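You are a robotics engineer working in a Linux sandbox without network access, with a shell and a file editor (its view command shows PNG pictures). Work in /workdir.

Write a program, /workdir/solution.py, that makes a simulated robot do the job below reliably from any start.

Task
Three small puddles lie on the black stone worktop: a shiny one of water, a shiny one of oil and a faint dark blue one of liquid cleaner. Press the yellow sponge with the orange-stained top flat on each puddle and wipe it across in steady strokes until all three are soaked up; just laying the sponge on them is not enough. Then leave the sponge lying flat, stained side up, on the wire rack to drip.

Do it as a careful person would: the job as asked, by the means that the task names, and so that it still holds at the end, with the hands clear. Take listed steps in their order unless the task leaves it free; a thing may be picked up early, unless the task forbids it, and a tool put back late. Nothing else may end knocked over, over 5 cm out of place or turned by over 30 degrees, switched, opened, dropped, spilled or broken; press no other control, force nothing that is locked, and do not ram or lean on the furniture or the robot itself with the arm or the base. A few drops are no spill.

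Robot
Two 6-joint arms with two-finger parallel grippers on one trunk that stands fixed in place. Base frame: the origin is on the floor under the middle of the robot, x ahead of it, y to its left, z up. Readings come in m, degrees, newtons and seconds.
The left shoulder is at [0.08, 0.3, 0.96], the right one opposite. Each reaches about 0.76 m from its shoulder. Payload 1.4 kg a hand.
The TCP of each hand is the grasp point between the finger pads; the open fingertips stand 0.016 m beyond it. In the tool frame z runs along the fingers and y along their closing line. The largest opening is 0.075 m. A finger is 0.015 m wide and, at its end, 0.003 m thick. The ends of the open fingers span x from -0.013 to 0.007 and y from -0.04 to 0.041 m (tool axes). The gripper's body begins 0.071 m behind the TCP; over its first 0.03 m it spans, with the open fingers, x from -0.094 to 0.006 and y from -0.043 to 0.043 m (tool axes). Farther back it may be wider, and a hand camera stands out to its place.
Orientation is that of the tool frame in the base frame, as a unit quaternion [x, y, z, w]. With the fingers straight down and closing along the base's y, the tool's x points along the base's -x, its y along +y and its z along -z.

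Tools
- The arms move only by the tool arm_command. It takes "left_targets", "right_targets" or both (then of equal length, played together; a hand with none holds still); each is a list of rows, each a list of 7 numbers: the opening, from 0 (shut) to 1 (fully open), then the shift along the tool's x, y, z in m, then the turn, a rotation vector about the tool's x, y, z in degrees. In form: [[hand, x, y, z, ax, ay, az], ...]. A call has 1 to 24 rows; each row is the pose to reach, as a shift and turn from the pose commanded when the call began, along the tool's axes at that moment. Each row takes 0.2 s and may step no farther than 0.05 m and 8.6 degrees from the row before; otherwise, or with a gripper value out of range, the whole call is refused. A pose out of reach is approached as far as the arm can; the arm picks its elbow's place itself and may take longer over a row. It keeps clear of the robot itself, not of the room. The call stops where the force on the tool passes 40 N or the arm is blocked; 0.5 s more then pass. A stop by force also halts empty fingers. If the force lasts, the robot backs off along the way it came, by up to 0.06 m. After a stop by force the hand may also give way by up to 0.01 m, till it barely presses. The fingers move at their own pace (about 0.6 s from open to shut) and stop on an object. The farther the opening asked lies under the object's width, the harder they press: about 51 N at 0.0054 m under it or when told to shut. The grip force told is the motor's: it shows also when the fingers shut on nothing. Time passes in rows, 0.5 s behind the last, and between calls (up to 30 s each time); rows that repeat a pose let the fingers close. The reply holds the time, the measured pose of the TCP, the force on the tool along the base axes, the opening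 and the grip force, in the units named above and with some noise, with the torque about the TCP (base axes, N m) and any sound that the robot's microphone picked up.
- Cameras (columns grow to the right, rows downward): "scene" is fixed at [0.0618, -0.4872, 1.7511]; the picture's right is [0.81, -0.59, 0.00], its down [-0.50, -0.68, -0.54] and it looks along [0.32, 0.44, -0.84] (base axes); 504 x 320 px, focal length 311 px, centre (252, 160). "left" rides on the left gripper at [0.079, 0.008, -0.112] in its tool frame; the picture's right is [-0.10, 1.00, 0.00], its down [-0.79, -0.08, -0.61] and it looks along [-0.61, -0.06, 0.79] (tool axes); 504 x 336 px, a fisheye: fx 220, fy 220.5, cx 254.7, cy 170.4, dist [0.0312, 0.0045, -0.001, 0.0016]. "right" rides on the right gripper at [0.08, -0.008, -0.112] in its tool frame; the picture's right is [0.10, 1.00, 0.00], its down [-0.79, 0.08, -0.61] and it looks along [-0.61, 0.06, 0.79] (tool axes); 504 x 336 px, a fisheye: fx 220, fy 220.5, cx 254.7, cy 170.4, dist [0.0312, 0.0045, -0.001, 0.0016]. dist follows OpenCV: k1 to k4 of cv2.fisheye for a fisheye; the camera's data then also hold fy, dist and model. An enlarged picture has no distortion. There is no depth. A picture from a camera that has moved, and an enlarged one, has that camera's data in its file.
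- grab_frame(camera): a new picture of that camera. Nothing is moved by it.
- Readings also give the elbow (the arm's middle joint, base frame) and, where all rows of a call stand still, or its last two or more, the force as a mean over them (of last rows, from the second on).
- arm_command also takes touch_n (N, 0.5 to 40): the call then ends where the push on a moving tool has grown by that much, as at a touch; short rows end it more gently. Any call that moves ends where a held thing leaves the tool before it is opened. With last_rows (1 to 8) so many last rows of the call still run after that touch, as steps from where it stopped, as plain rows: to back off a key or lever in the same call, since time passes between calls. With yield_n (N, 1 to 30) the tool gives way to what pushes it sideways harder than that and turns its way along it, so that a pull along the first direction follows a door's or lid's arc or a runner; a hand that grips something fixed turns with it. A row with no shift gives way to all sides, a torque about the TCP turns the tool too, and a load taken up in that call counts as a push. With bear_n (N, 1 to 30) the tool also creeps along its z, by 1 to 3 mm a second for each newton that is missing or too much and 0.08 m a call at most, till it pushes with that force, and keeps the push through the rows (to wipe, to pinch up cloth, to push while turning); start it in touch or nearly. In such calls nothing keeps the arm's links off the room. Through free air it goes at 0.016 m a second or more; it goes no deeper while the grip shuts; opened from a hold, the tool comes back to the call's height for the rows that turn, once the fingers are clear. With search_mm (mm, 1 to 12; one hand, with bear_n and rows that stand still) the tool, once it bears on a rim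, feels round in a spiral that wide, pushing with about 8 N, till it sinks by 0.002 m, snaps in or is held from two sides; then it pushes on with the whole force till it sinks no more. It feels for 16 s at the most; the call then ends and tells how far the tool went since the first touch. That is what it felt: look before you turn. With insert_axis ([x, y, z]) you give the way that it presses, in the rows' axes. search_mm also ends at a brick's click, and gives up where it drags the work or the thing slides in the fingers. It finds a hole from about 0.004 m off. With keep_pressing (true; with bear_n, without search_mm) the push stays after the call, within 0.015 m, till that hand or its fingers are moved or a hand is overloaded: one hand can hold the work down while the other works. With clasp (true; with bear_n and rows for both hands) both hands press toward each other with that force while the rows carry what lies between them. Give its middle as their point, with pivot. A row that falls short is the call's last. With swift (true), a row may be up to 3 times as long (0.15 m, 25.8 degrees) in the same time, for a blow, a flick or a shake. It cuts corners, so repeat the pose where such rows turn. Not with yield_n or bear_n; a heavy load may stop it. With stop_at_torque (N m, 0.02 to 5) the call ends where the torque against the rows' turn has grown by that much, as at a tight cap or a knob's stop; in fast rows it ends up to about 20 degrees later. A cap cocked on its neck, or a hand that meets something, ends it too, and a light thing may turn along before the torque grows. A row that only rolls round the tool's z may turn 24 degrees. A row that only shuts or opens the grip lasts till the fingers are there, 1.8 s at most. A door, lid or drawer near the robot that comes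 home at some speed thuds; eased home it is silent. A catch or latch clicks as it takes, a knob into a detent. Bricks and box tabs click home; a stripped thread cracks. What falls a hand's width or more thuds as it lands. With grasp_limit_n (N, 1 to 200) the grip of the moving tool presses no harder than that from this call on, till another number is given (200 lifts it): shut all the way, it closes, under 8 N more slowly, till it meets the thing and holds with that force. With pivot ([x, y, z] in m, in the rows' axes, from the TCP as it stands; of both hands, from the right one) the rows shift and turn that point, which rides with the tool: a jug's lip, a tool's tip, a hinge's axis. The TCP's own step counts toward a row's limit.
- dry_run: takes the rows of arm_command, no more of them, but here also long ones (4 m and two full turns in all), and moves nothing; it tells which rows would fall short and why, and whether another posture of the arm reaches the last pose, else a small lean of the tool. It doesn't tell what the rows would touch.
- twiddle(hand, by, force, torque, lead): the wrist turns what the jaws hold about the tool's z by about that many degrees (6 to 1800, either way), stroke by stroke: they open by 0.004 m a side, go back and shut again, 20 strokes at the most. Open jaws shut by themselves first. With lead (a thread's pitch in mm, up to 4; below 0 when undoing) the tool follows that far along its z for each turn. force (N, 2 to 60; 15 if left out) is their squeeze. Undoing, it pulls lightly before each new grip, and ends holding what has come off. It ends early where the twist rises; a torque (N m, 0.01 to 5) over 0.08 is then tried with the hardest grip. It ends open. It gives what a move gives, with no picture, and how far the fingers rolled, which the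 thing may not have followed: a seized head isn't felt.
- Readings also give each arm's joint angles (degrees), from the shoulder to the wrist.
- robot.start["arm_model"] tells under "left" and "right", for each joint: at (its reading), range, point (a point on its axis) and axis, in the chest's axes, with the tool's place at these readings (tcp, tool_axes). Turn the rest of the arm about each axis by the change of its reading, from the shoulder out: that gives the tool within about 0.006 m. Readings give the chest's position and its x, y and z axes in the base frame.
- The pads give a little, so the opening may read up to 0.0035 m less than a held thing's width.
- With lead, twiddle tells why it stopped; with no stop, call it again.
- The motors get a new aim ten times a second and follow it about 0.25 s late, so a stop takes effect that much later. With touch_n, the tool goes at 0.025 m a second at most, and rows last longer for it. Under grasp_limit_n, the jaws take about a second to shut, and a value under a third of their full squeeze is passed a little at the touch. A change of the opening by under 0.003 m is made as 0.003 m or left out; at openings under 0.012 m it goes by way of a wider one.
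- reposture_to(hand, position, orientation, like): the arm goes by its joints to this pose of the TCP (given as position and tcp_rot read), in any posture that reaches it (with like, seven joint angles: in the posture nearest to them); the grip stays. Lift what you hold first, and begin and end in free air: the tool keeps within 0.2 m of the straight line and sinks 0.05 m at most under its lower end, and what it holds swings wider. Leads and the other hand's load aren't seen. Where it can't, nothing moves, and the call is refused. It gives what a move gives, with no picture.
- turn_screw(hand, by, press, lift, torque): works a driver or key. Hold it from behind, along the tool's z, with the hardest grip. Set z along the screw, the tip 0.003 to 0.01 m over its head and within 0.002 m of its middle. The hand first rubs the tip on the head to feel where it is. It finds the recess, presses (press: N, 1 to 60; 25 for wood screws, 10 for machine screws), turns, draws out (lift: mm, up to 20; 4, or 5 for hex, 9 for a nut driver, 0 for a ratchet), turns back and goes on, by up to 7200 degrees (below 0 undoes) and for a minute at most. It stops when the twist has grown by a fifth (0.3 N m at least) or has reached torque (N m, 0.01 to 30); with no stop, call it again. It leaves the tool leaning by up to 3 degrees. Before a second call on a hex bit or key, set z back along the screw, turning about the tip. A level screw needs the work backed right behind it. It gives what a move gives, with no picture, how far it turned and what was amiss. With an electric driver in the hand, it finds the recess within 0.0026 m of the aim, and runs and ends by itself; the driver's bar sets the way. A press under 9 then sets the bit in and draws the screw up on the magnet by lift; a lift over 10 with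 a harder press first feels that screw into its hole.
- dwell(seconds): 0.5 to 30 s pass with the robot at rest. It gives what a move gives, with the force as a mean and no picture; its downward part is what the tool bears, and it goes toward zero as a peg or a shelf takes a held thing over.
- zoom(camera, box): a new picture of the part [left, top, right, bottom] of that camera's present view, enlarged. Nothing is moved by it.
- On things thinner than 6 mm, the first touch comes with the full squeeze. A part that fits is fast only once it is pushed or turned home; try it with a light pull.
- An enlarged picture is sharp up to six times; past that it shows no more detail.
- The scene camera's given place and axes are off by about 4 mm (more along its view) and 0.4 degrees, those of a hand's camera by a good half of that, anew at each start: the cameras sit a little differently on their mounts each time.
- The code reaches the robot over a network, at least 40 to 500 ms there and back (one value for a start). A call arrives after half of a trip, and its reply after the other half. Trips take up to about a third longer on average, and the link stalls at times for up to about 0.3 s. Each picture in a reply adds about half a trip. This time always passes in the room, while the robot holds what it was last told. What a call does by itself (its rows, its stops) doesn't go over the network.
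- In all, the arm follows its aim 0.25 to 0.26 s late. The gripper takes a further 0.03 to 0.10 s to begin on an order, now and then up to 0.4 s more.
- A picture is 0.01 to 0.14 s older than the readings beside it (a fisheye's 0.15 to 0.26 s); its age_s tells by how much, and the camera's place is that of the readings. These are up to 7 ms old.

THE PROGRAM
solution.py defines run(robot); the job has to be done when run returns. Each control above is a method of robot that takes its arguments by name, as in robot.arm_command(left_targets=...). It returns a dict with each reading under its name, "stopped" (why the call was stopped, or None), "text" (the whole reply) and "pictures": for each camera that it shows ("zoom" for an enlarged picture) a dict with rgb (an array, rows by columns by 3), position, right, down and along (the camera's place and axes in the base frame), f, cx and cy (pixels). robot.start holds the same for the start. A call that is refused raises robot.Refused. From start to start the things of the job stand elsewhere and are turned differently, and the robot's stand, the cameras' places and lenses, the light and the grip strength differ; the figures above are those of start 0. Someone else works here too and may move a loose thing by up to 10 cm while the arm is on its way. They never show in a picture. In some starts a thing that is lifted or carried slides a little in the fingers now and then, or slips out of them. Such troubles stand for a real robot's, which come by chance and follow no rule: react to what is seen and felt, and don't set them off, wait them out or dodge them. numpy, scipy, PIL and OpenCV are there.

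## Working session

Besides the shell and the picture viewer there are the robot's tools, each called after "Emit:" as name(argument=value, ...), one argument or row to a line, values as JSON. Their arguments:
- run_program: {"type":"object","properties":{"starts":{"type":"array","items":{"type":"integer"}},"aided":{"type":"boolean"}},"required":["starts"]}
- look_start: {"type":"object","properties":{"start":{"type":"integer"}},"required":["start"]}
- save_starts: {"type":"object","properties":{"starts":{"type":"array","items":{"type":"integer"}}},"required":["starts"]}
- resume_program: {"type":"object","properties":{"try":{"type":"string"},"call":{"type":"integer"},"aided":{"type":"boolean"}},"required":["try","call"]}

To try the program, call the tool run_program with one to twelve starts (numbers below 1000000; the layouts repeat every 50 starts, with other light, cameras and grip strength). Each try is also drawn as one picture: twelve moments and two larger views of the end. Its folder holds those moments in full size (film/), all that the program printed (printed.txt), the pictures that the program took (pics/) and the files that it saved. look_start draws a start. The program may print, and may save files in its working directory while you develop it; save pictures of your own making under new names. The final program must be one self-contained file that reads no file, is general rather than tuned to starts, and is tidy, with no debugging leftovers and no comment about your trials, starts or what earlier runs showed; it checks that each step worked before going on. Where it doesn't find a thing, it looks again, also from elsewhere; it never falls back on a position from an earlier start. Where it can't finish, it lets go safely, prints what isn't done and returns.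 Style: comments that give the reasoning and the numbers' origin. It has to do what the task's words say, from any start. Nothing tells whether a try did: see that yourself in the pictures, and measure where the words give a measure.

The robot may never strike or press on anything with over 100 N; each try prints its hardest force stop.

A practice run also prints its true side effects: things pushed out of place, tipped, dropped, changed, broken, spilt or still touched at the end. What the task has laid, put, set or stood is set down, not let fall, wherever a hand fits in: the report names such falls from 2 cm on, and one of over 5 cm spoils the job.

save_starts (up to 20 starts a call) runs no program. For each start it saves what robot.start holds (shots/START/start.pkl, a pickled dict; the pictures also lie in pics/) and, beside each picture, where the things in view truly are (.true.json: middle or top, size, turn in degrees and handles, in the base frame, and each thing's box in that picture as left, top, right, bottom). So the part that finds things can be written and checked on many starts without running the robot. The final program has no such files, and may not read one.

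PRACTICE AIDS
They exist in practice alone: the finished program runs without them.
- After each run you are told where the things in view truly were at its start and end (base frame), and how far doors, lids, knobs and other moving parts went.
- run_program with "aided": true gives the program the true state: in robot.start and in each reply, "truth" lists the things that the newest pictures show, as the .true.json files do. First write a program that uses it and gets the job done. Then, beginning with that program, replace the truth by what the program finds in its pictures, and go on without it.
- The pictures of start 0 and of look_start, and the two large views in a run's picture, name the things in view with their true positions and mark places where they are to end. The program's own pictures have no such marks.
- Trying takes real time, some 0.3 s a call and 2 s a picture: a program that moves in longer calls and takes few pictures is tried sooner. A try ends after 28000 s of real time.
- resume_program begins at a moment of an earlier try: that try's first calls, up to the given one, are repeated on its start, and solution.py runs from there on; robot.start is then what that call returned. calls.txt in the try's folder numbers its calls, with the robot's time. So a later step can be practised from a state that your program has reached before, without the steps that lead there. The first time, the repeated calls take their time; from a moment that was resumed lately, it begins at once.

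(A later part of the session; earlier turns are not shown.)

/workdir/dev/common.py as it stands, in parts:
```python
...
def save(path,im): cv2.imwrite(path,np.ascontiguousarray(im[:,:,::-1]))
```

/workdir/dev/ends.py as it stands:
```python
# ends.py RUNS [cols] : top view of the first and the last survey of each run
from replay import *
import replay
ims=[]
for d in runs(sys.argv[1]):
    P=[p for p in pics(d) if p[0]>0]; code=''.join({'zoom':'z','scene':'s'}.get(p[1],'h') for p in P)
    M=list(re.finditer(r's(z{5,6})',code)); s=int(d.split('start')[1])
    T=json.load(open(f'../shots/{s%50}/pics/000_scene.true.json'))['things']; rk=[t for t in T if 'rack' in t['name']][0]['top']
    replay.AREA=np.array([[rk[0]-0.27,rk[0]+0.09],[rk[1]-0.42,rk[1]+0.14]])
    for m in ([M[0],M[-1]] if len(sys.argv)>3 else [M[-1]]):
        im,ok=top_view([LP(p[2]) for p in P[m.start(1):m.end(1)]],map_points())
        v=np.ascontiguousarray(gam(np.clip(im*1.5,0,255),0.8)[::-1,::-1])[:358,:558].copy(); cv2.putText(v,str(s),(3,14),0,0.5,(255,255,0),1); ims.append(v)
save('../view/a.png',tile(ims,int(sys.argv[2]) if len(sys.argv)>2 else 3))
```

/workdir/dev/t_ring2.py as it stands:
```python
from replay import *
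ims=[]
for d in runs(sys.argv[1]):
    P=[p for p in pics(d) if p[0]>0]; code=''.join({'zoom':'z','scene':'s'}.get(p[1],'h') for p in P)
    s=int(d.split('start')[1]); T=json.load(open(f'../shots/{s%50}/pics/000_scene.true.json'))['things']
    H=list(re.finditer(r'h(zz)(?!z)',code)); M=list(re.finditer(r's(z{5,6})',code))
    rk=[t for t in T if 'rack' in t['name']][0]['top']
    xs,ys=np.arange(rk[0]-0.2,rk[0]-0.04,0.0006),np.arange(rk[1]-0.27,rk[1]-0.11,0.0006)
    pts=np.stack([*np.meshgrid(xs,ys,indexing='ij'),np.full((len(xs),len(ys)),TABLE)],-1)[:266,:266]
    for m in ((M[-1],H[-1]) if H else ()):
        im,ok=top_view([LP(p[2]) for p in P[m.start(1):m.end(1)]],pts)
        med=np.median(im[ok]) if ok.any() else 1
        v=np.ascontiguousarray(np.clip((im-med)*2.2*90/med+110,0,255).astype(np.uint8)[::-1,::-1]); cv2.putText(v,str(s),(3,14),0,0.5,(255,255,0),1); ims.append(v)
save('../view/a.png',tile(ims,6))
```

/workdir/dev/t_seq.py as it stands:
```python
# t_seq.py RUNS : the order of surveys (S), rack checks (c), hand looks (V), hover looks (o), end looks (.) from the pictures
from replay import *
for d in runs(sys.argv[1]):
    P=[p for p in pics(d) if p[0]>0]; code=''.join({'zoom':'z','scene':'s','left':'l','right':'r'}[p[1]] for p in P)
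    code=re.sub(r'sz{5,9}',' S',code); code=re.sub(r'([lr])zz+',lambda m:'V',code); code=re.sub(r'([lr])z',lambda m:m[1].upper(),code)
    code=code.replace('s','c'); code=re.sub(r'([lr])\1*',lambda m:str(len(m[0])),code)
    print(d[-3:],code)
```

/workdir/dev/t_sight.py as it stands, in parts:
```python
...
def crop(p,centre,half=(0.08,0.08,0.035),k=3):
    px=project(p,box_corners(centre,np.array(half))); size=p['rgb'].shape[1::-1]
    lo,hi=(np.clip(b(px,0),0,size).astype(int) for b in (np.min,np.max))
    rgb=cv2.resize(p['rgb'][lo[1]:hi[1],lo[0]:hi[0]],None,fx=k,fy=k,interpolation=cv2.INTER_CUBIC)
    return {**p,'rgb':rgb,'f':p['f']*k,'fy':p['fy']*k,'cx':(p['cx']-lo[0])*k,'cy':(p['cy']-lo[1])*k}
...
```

View /workdir/view/a.png

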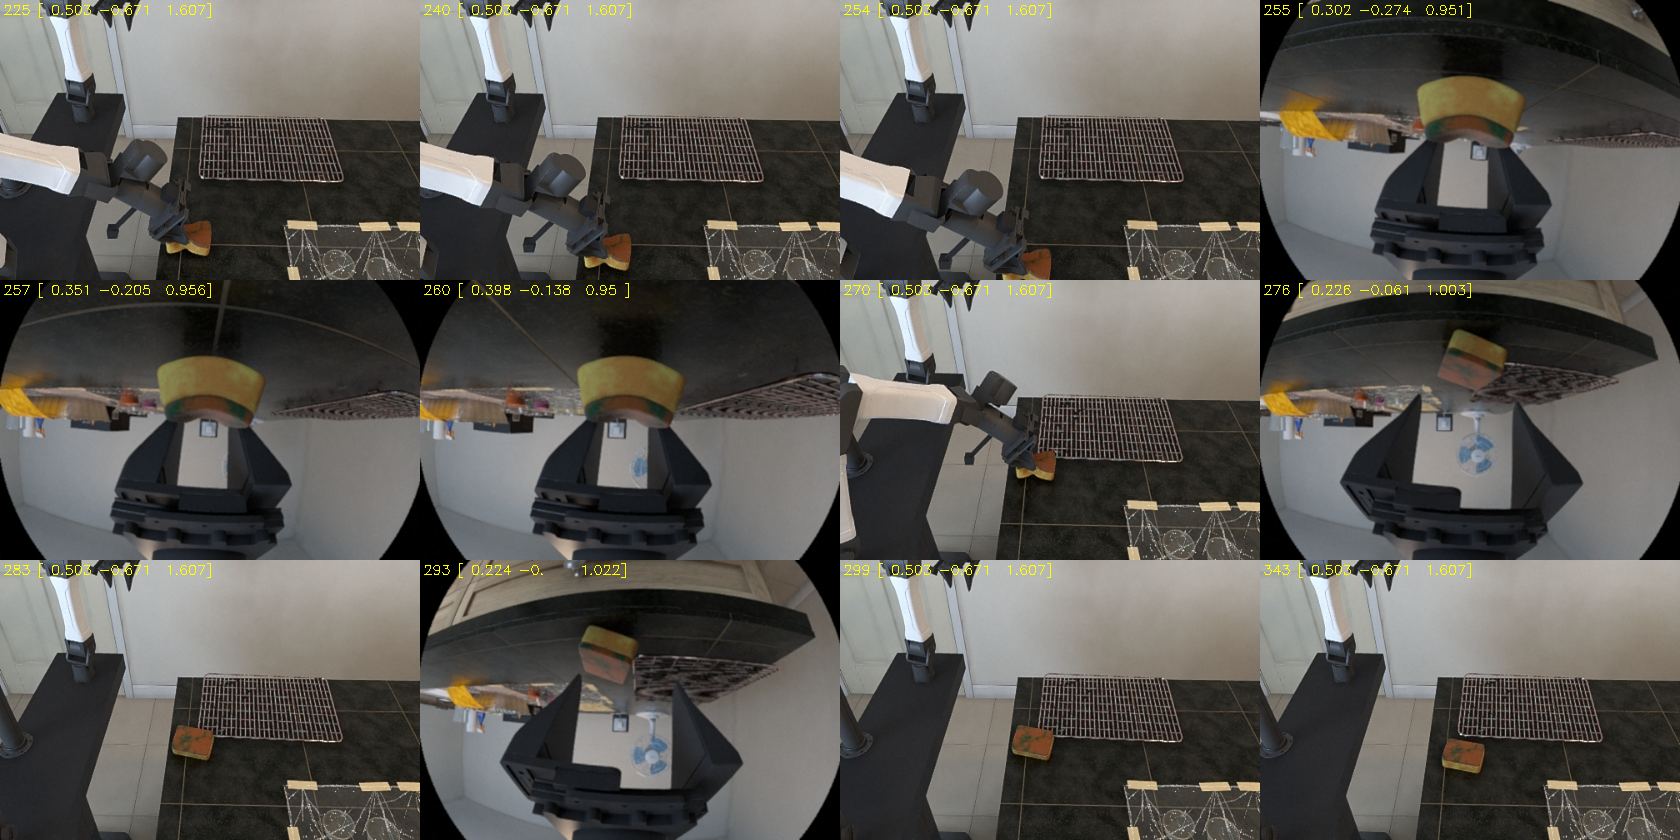

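Emit:
run_program(
  starts=[636,637,638,639,640,641,642,643,644,645,646,647],
)

```text
start 636: the program ran to its end; ended at 419 s after 395 calls; force stops 0; side effects: none; picture: runs/064_start636/film.png
truly, at the start (base frame, m): sponge middle [0.594, -0.082, 0.917]; drying rack top [0.6, 0.11, 0.918], turned 0.0 degrees; drying rack middle [0.6, 0.11, 0.909], turned 0.0 degrees
truly, at the end (base frame, m): sponge middle [0.579, 0.11, 0.935]; drying rack top [0.6, 0.11, 0.918], turned 0.0 degrees
truly, parts that move: top left island unit drawer slides from 0 (shut) to 475 (open) mm: 0 at the start, 0 to 0 on the way, 0 at the end; second left island unit drawer slides from 0 (shut) to 475 (open) mm: 0 at the start, 0 to 0 on the way, 0 at the end; third left island unit drawer slides from 0 (shut) to 475 (open) mm: 0 at the start, 0 to 0 on the way, 0 at the end; middle island unit drawer slides from 0 (shut) to 475 (open) mm: 0 at the start, 0 to 0 on the way, 0 at the end

start 637: the program ran to its end; ended at 657 s after 403 calls; force stops 0; side effects: none; picture: runs/064_start637/film.png
truly, at the start (base frame, m): sponge middle [0.562, -0.103, 0.917]; drying rack top [0.6, 0.11, 0.918], turned 0.0 degrees; drying rack middle [0.6, 0.11, 0.909], turned 0.0 degrees
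truly, at the end (base frame, m): sponge middle [0.607, 0.123, 0.935]; drying rack top [0.6, 0.11, 0.918], turned 0.0 degrees
truly, parts that move: top left island unit drawer slides from 0 (shut) to 475 (open) mm: 0 at the start, 0 to 0 on the way, 0 at the end; second left island unit drawer slides from 0 (shut) to 475 (open) mm: 0 at the start, 0 to 0 on the way, 0 at the end; third left island unit drawer slides from 0 (shut) to 475 (open) mm: 0 at the start, 0 to 0 on the way, 0 at the end; middle island unit drawer slides from 0 (shut) to 475 (open) mm: 0 at the start, 0 to 0 on the way, 0 at the end

start 638: the program ran to its end; ended at 515 s after 438 calls; force stops 0; side effects: none; picture: runs/064_start638/film.png
truly, at the start (base frame, m): sponge middle [0.554, 0.017, 0.917]; drying rack top [0.6, 0.229, 0.918], turned 176.0 degrees; drying rack middle [0.6, 0.229, 0.909], turned 176.0 degrees; middle island unit drawer middle [0.567, -0.6, 0.768], slid to 0.0 (shut 0.0, open 0.475)
truly, at the end (base frame, m): sponge middle [0.598, 0.226, 0.935]; drying rack top [0.6, 0.229, 0.918], turned 176.0 degrees
truly, parts that move: middle island unit drawer slides from 0 (shut) to 475 (open) mm: 0 at the start, 0 to 0 on the way, 0 at the end; top left island unit drawer slides from 0 (shut) to 475 (open) mm: 0 at the start, 0 to 0 on the way, 0 at the end; second left island unit drawer slides from 0 (shut) to 475 (open) mm: 0 at the start, 0 to 0 on the way, 0 at the end; third left island unit drawer slides from 0 (shut) to 475 (open) mm: 0 at the start, 0 to 0 on the way, 0 at the end

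start 639: the program ran to its end; ended at 467 s after 400 calls; force stops 0; side effects: none; picture: runs/064_start639/film.png
truly, at the start (base frame, m): sponge middle [0.577, -0.035, 0.917]; drying rack top [0.6, 0.16, 0.918], turned 0.0 degrees; drying rack middle [0.6, 0.16, 0.909], turned 0.0 degrees
truly, at the end (base frame, m): sponge middle [0.604, 0.157, 0.935]; drying rack top [0.6, 0.16, 0.918], turned 0.0 degrees
truly, parts that move: top left island unit drawer slides from 0 (shut) to 475 (open) mm: 0 at the start, 0 to 0 on the way, 0 at the end; second left island unit drawer slides from 0 (shut) to 475 (open) mm: 0 at the start, 0 to 0 on the way, 0 at the end; third left island unit drawer slides from 0 (shut) to 475 (open) mm: 0 at the start, 0 to 0 on the way, 0 at the end; middle island unit drawer slides from 0 (shut) to 475 (open) mm: 0 at the start, 0 to 0 on the way, 0 at the end

start 640: the program ran to its end; ended at 490 s after 442 calls; force stops 0; side effects: none; picture: runs/064_start640/film.png
truly, at the start (base frame, m): sponge middle [0.639, -0.033, 0.917]; drying rack top [0.65, 0.16, 0.918], turned 0.0 degrees; drying rack middle [0.65, 0.16, 0.909], turned 0.0 degrees; top left island unit drawer middle [0.617, -0.04, 0.769], slid to 0.0 (shut 0.0, open 0.475)
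truly, at the end (base frame, m): sponge middle [0.657, 0.159, 0.935]; drying rack top [0.65, 0.16, 0.918], turned 0.0 degrees
truly, parts that move: top left island unit drawer slides from 0 (shut) to 475 (open) mm: 0 at the start, 0 to 0 on the way, 0 at the end; second left island unit drawer slides from 0 (shut) to 475 (open) mm: 0 at the start, 0 to 0 on the way, 0 at the end; third left island unit drawer slides from 0 (shut) to 475 (open) mm: 0 at the start, 0 to 0 on the way, 0 at the end; middle island unit drawer slides from 0 (shut) to 475 (open) mm: 0 at the start, 0 to 0 on the way, 0 at the end

start 641: the program ran to its end; ended at 427 s after 382 calls; force stops 0; side effects: none; picture: runs/064_start641/film.png
truly, at the start (base frame, m): sponge middle [0.581, -0.088, 0.917]; drying rack top [0.6, 0.11, 0.918], turned 0.0 degrees; drying rack middle [0.6, 0.11, 0.909], turned 0.0 degrees
truly, at the end (base frame, m): sponge middle [0.574, 0.104, 0.935]; drying rack top [0.6, 0.11, 0.918], turned 0.0 degrees
truly, parts that move: top left island unit drawer slides from 0 (shut) to 475 (open) mm: 0 at the start, 0 to 0 on the way, 0 at the end; second left island unit drawer slides from 0 (shut) to 475 (open) mm: 0 at the start, 0 to 0 on the way, 0 at the end; third left island unit drawer slides from 0 (shut) to 475 (open) mm: 0 at the start, 0 to 0 on the way, 0 at the end; middle island unit drawer slides from 0 (shut) to 475 (open) mm: 0 at the start, 0 to 0 on the way, 0 at the end

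start 642: the program ran to its end; ended at 572 s after 465 calls; force stops 0; side effects: none; picture: runs/064_start642/film.png
truly, at the start (base frame, m): sponge middle [0.655, -0.098, 0.917]; drying rack top [0.65, 0.11, 0.918], turned 0.0 degrees; drying rack middle [0.65, 0.11, 0.909], turned 0.0 degrees; top left island unit drawer middle [0.617, -0.09, 0.769], slid to 0.0 (shut 0.0, open 0.475)
truly, at the end (base frame, m): sponge middle [0.643, 0.101, 0.935]; drying rack top [0.65, 0.11, 0.918], turned 0.0 degrees
truly, parts that move: top left island unit drawer slides from 0 (shut) to 475 (open) mm: 0 at the start, 0 to 0 on the way, 0 at the end; second left island unit drawer slides from 0 (shut) to 475 (open) mm: 0 at the start, 0 to 0 on the way, 0 at the end; third left island unit drawer slides from 0 (shut) to 475 (open) mm: 0 at the start, 0 to 0 on the way, 0 at the end; middle island unit drawer slides from 0 (shut) to 475 (open) mm: 0 at the start, 0 to 0 on the way, 0 at the end

start 643: the program ran to its end; ended at 521 s after 380 calls; force stops 0; side effects: none; picture: runs/064_start643/film.png
truly, at the start (base frame, m): sponge middle [0.57, -0.043, 0.917]; drying rack top [0.6, 0.16, 0.918], turned 0.0 degrees; drying rack middle [0.6, 0.16, 0.909], turned 0.0 degrees
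truly, at the end (base frame, m): sponge middle [0.588, 0.162, 0.935]; drying rack top [0.6, 0.16, 0.918], turned 0.0 degrees
truly, parts that move: top left island unit drawer slides from 0 (shut) to 475 (open) mm: 0 at the start, 0 to 0 on the way, 0 at the end; second left island unit drawer slides from 0 (shut) to 475 (open) mm: 0 at the start, 0 to 0 on the way, 0 at the end; third left island unit drawer slides from 0 (shut) to 475 (open) mm: 0 at the start, 0 to 0 on the way, 0 at the end; middle island unit drawer slides from 0 (shut) to 475 (open) mm: 0 at the start, 0 to 0 on the way, 0 at the end

start 644: the program ran to its end; ended at 568 s after 429 calls; force stops 0; side effects: none; picture: runs/064_start644/film.png
truly, at the start (base frame, m): sponge middle [0.644, -0.09, 0.917]; drying rack top [0.65, 0.11, 0.918], turned 0.0 degrees; drying rack middle [0.65, 0.11, 0.909], turned 0.0 degrees; top left island unit drawer middle [0.617, -0.09, 0.769], slid to 0.0 (shut 0.0, open 0.475)
truly, at the end (base frame, m): sponge middle [0.653, 0.108, 0.935]; drying rack top [0.65, 0.11, 0.918], turned 0.0 degrees
truly, parts that move: top left island unit drawer slides from 0 (shut) to 475 (open) mm: 0 at the start, 0 to 0 on the way, 0 at the end; second left island unit drawer slides from 0 (shut) to 475 (open) mm: 0 at the start, 0 to 0 on the way, 0 at the end; third left island unit drawer slides from 0 (shut) to 475 (open) mm: 0 at the start, 0 to 0 on the way, 0 at the end; middle island unit drawer slides from 0 (shut) to 475 (open) mm: 0 at the start, 0 to 0 on the way, 0 at the end

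start 645: the program ran to its end; ended at 501 s after 435 calls; force stops 0; side effects: none; picture: runs/064_start645/film.png
truly, at the start (base frame, m): sponge middle [0.636, 0.029, 0.917]; drying rack top [0.65, 0.21, 0.918], turned 0.0 degrees; drying rack middle [0.65, 0.21, 0.909], turned 0.0 degrees; top left island unit drawer middle [0.617, 0.01, 0.769], slid to 0.0 (shut 0.0, open 0.475); middle island unit drawer middle [0.617, -0.6, 0.768], slid to 0.0 (shut 0.0, open 0.475)
truly, at the end (base frame, m): sponge middle [0.642, 0.211, 0.935]; drying rack top [0.65, 0.21, 0.918], turned 0.0 degrees
truly, parts that move: top left island unit drawer slides from 0 (shut) to 475 (open) mm: 0 at the start, 0 to 0 on the way, 0 at the end; middle island unit drawer slides from 0 (shut) to 475 (open) mm: 0 at the start, 0 to 0 on the way, 0 at the end; second left island unit drawer slides from 0 (shut) to 475 (open) mm: 0 at the start, 0 to 0 on the way, 0 at the end; third left island unit drawer slides from 0 (shut) to 475 (open) mm: 0 at the start, 0 to 0 on the way, 0 at the end

start 646: the program ran to its end; ended at 508 s after 471 calls; force stops 0; side effects: none; picture: runs/064_start646/film.png
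truly, at the start (base frame, m): sponge middle [0.651, 0.012, 0.917]; drying rack top [0.65, 0.21, 0.918], turned 0.0 degrees; drying rack middle [0.65, 0.21, 0.909], turned 0.0 degrees; top left island unit drawer middle [0.617, 0.01, 0.769], slid to 0.0 (shut 0.0, open 0.475)
truly, at the end (base frame, m): sponge middle [0.651, 0.209, 0.935]; drying rack top [0.65, 0.21, 0.918], turned 0.0 degrees
truly, parts that move: top left island unit drawer slides from 0 (shut) to 475 (open) mm: 0 at the start, 0 to 0 on the way, 0 at the end; second left island unit drawer slides from 0 (shut) to 475 (open) mm: 0 at the start, 0 to 0 on the way, 0 at the end; third left island unit drawer slides from 0 (shut) to 475 (open) mm: 0 at the start, 0 to 0 on the way, 0 at the end; middle island unit drawer slides from 0 (shut) to 475 (open) mm: 0 at the start, 0 to 0 on the way, 0 at the end

start 647: the program ran to its end; ended at 625 s after 418 calls; force stops 0; side effects: none; picture: runs/064_start647/film.png
truly, at the start (base frame, m): sponge middle [0.591, -0.029, 0.917]; drying rack top [0.589, 0.17, 0.918], turned -1.0 degrees; drying rack middle [0.589, 0.17, 0.909], turned -1.0 degrees
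truly, at the end (base frame, m): sponge middle [0.59, 0.173, 0.935]; drying rack top [0.589, 0.17, 0.918], turned -1.0 degrees
truly, parts that move: top left island unit drawer slides from 0 (shut) to 475 (open) mm: 0 at the start, 0 to 0 on the way, 0 at the end; second left island unit drawer slides from 0 (shut) to 475 (open) mm: 0 at the start, 0 to 0 on the way, 0 at the end; third left island unit drawer slides from 0 (shut) to 475 (open) mm: 0 at the start, 0 to 0 on the way, 0 at the end; middle island unit drawer slides from 0 (shut) to 475 (open) mm: 0 at the start, 0 to 0 on the way, 0 at the end
```

```bash
cd /workdir/dev; cat ../runs/064*/printed.txt | wc -c; python t_seq.py 064; python ends.py 064 3; cp ../view/a.png ../view/e.png; python t_ring2.py 064; cmp ../solution.py solution_final3.py && echo same; grep -nE "DEV|log\(|truth|open\(|import " ../solution.py
```

```text
0
636  SV SR10c1c1c1c2c1c1c2c1c1c1c1c2c2c2c3c2c5R SV SR10R SL SL17L S
637  SV SR11c1c1c1c2c1c1c2c1c1c1c1c2c2c2c3c2c5R SV SR9R SL SL17L S
638  SV SR12R SR11c1c2c2c2c1c1c2c1c1c1c1c2c2c2c2c2c5R SV SR9R SL18L S
639  SV SR SR10c1c1c1c2c1c1c2c1c1c1c1c2c2c2c2c2c4R SV SR9R SL17L S
640  SVV SR SR11c1c1c1c2c1c1c2c1c1c1c1c2c2c2c2c2c5R SVV SR9R SL17L S
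641  SV SR10c1c1c1c2c1c1c2c1c1c1c1c2c2c2c2c2c5R SV SR9R SL21L S
642  SVVV SR13c1c2c2c2c1c1c2c1c1c1c1c2c2c2c3c2c5R SVVVV SVR SVR9R SL16L S
643  SV SR10c2c1c1c2c1c1c2c1c1c1c2c2c2c2c2c2c4R SV SR9R SL19L S
644  SV SR SR10c1c2c2c2c1c1c2c1c1c1c1c2c2c2c3c2c5R SVV SVR9R SL16L S
645  SV SL8L SR11c1c1c1c2c1c1c2c1c1c1c1c2c2c2c2c2c5R SV SR9R SL18L S
646  SVV SR SR8R SR11c1c1c1c2c1c1c2c1c1c1c1c2c2c2c2c2c4R SVV SR8R SL17L S
647  SV SR8R SR10c1c1c1c2c1c1c2c1c1c1c1c2c2c2c2c2c4R SV SR9R SL19L S
same
14:import contextlib
15:import itertools
17:import cv2
18:import numpy as np
19:from scipy import ndimage
20:from scipy.optimize import least_squares, minimize
21:from scipy.spatial.transform import Rotation
409:    red, green, blue = np.moveaxis(np.log(blurred(picture["rgb"], 0.8) + 8), -1, 0)
457:    return np.log(rgb.mean(-1) + 8)
570:        red, green, blue = np.moveaxis(np.log(smooth + 8), -1, 0)
583:        self.stone = seen & (light < np.percentile(light[seen], 25) + np.log(2.5))
695:    return [patches[i].mean(0) for i in np.argsort(np.abs(np.log(sizes))) if 0.15 < sizes[i] < 2.5]
```

View /workdir/view/e.png

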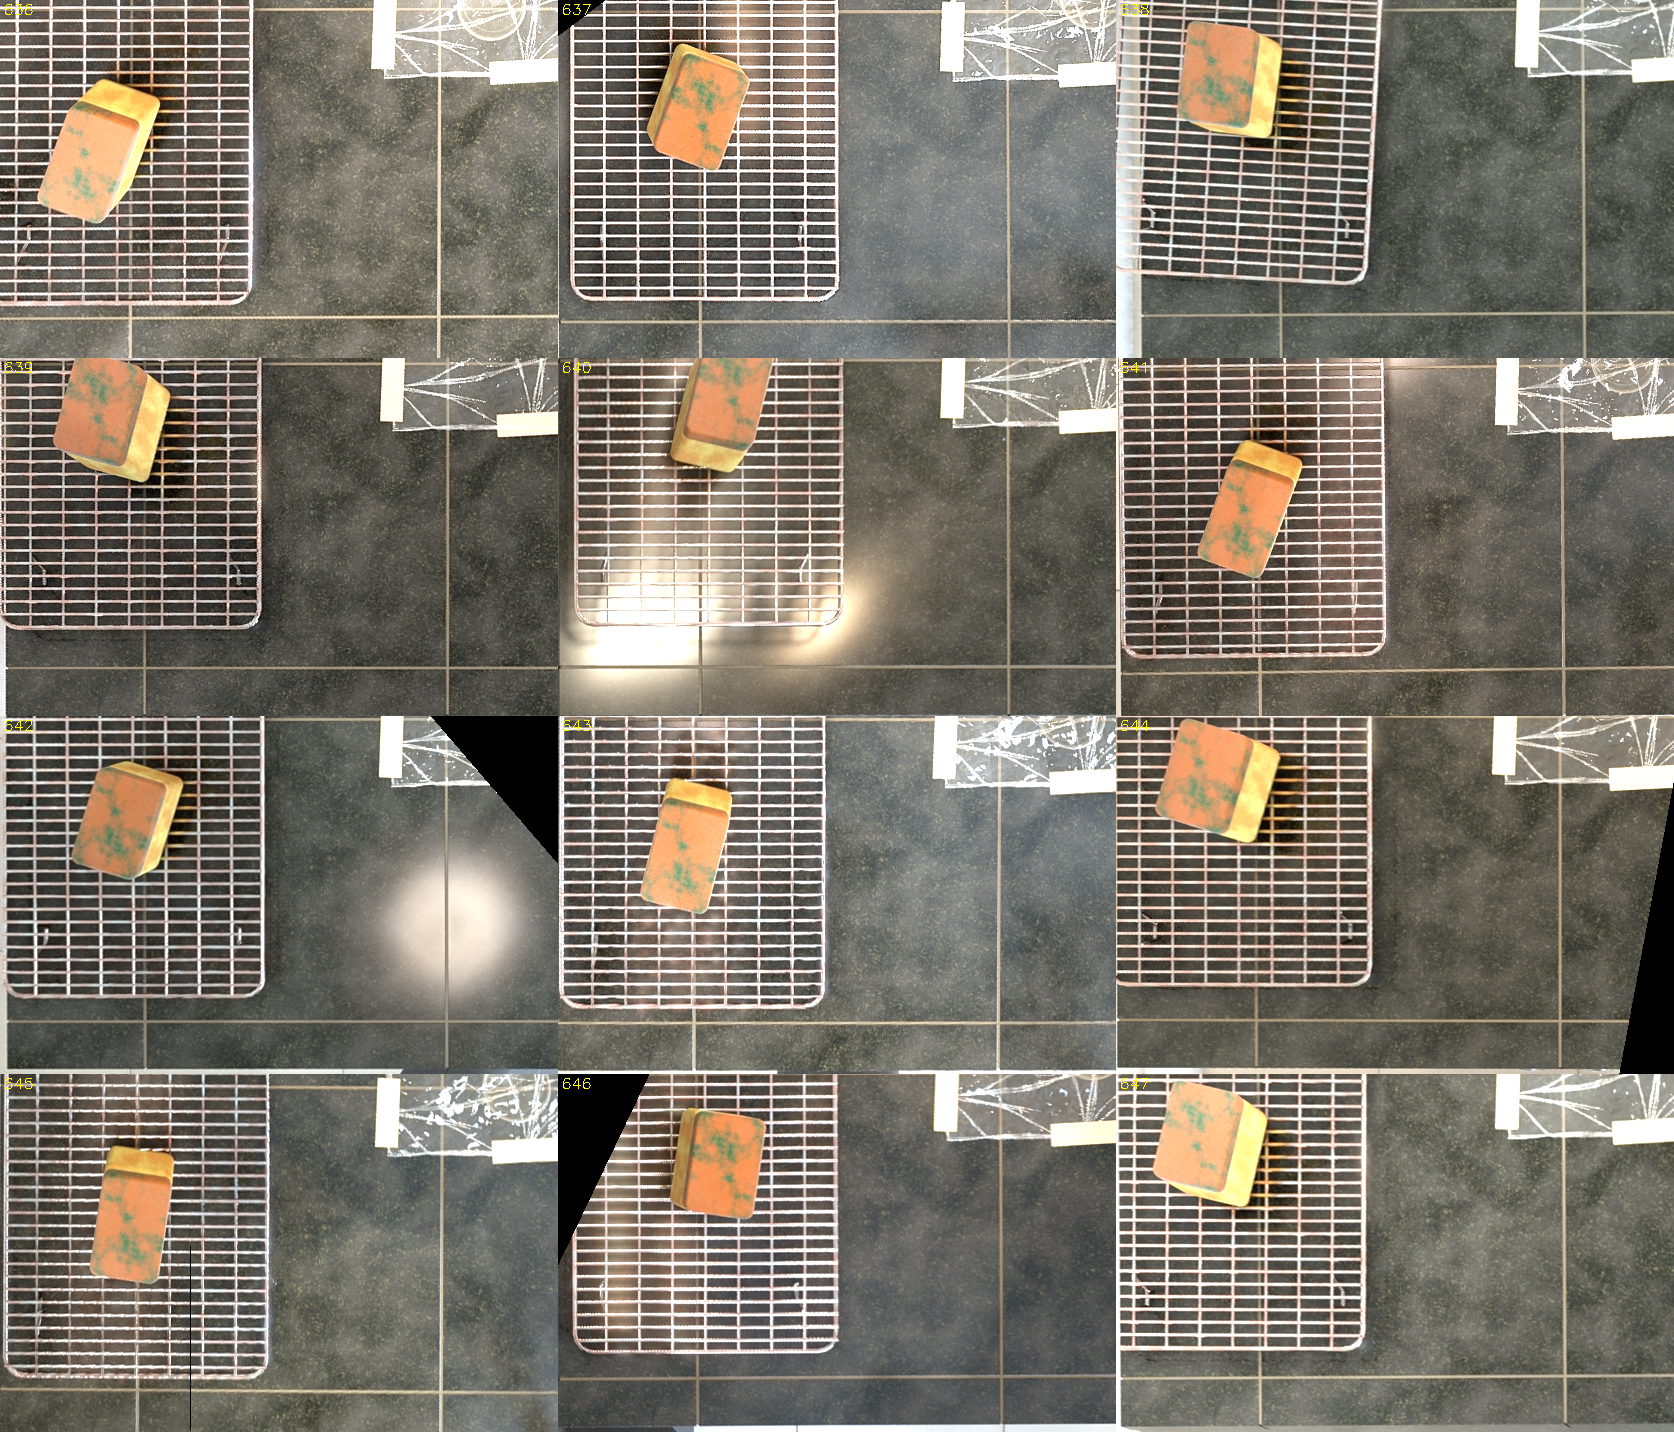

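View /workdir/view/a.png

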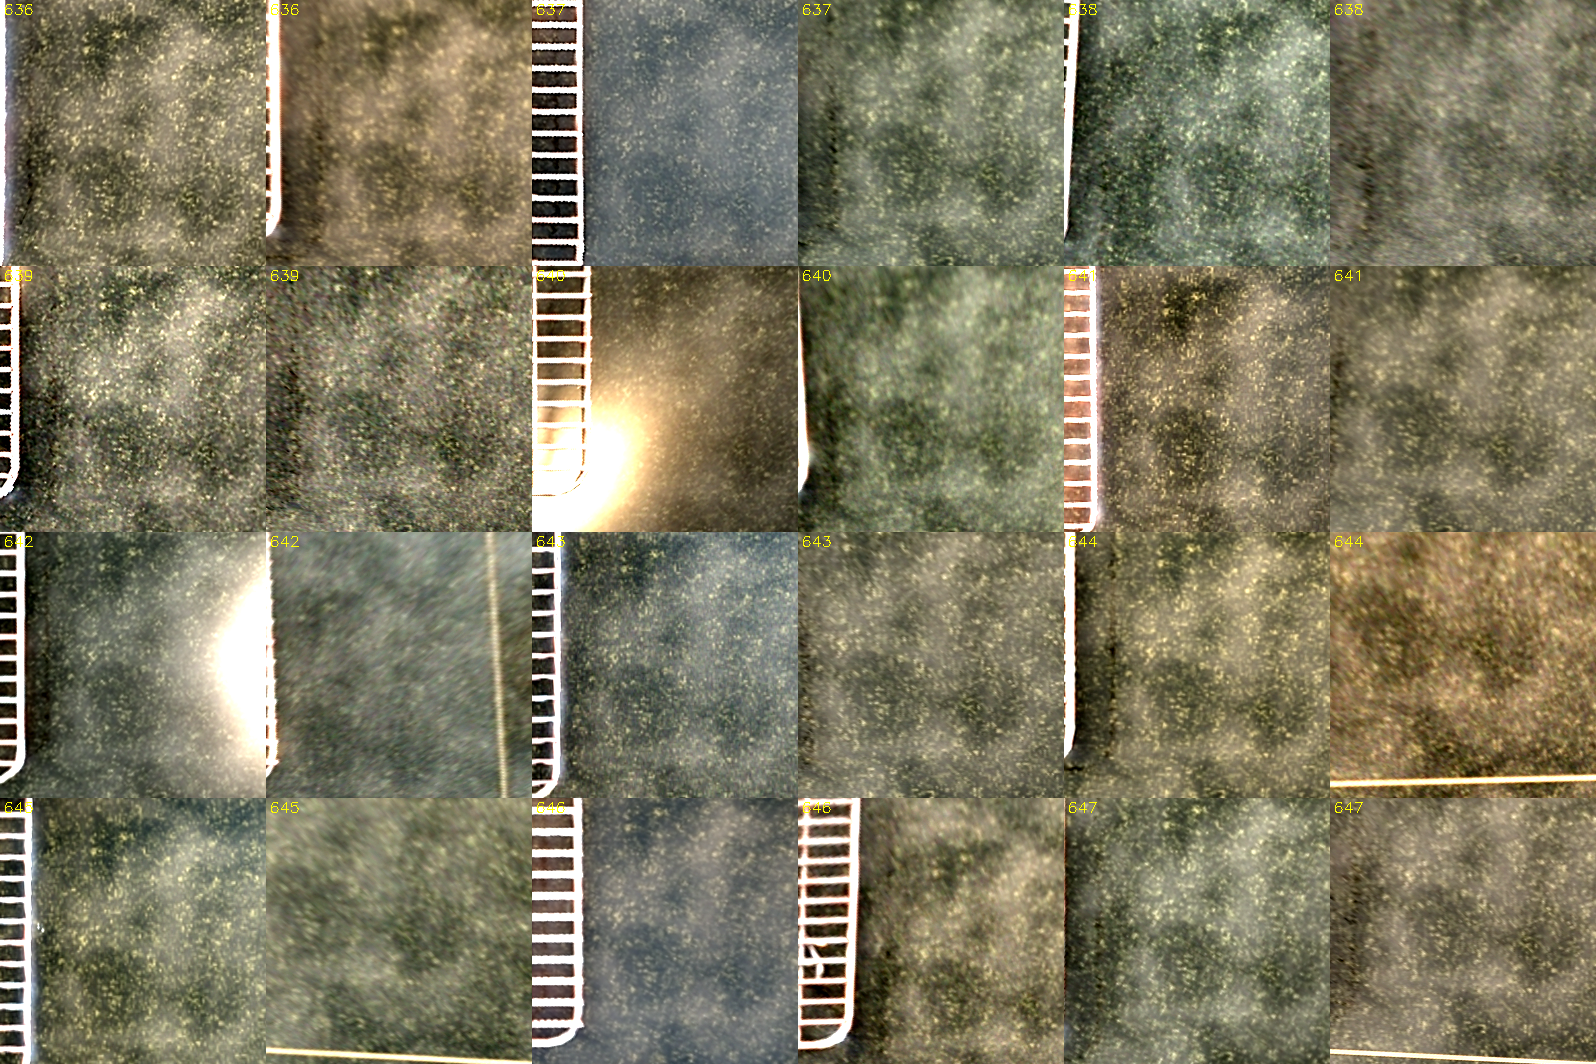

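```bash
cd /workdir/dev; python - <<'EOF'
from PIL import Image
import glob
rows=[]
for s in (640,642):
    fs=sorted(glob.glob(f'../runs/064_start{s}/film/*')); print([f.split('/')[-1] for f in fs])
    im=Image.open(f'../runs/064_start{s}/film.png').convert('RGB')
    rows.append((im.crop((0,0,320,200)).resize((640,400),Image.LANCZOS), im.crop((0,600,640,1000))))
out=Image.new('RGB',(1280,800))
for i,(a,b) in enumerate(rows):
    out.paste(a,(0,400*i)); out.paste(b,(640,400*i))
out.save('../view/g.png')
EOF
```

```text
['00_0s.png', '01_31s.png', '02_67s.png', '03_100s.png', '04_156s.png', '05_196s.png', '06_252s.png', '07_299s.png', '08_331s.png', '09_384s.png', '10_454s.png', '11_490s.png']
['00_0s.png', '01_43s.png', '02_72s.png', '03_116s.png', '04_165s.png', '05_227s.png', '06_273s.png', '07_328s.png', '08_385s.png', '09_449s.png', '10_510s.png', '11_572s.png']
```

View /workdir/view/g.png

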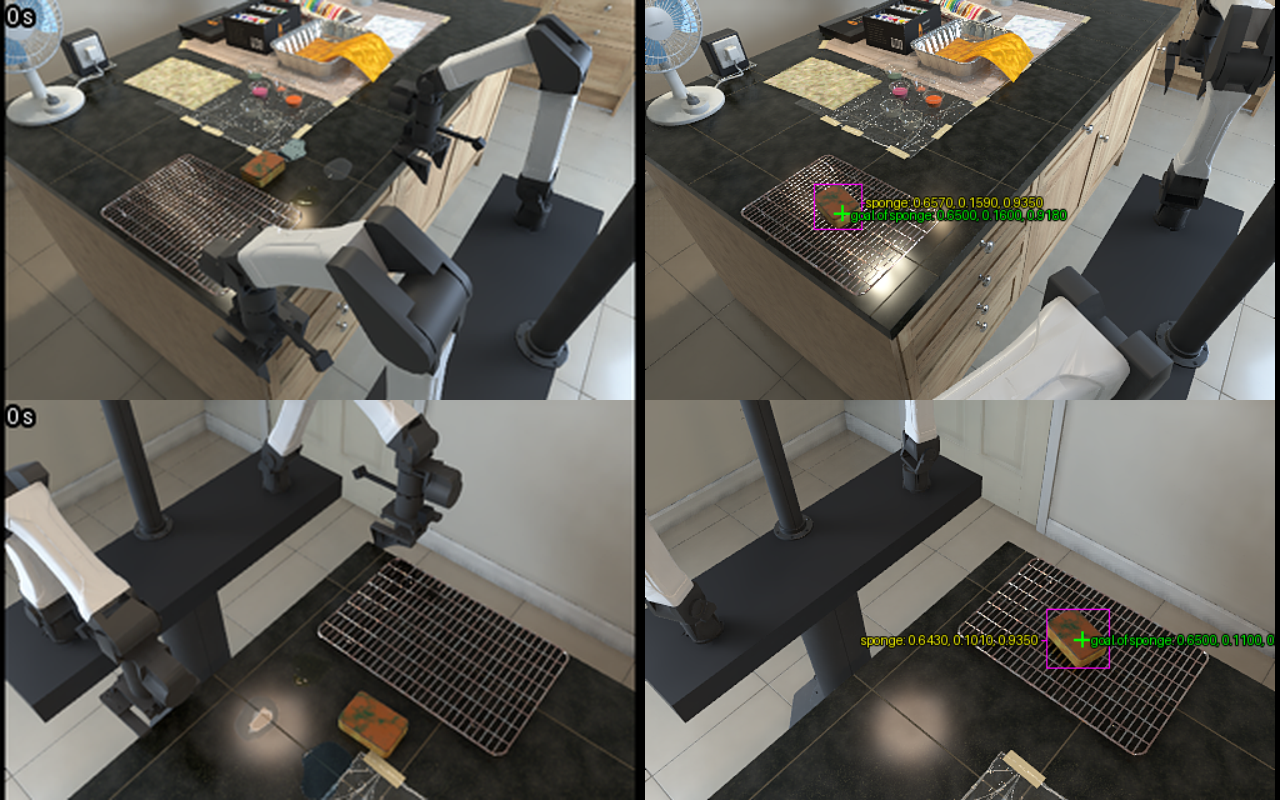

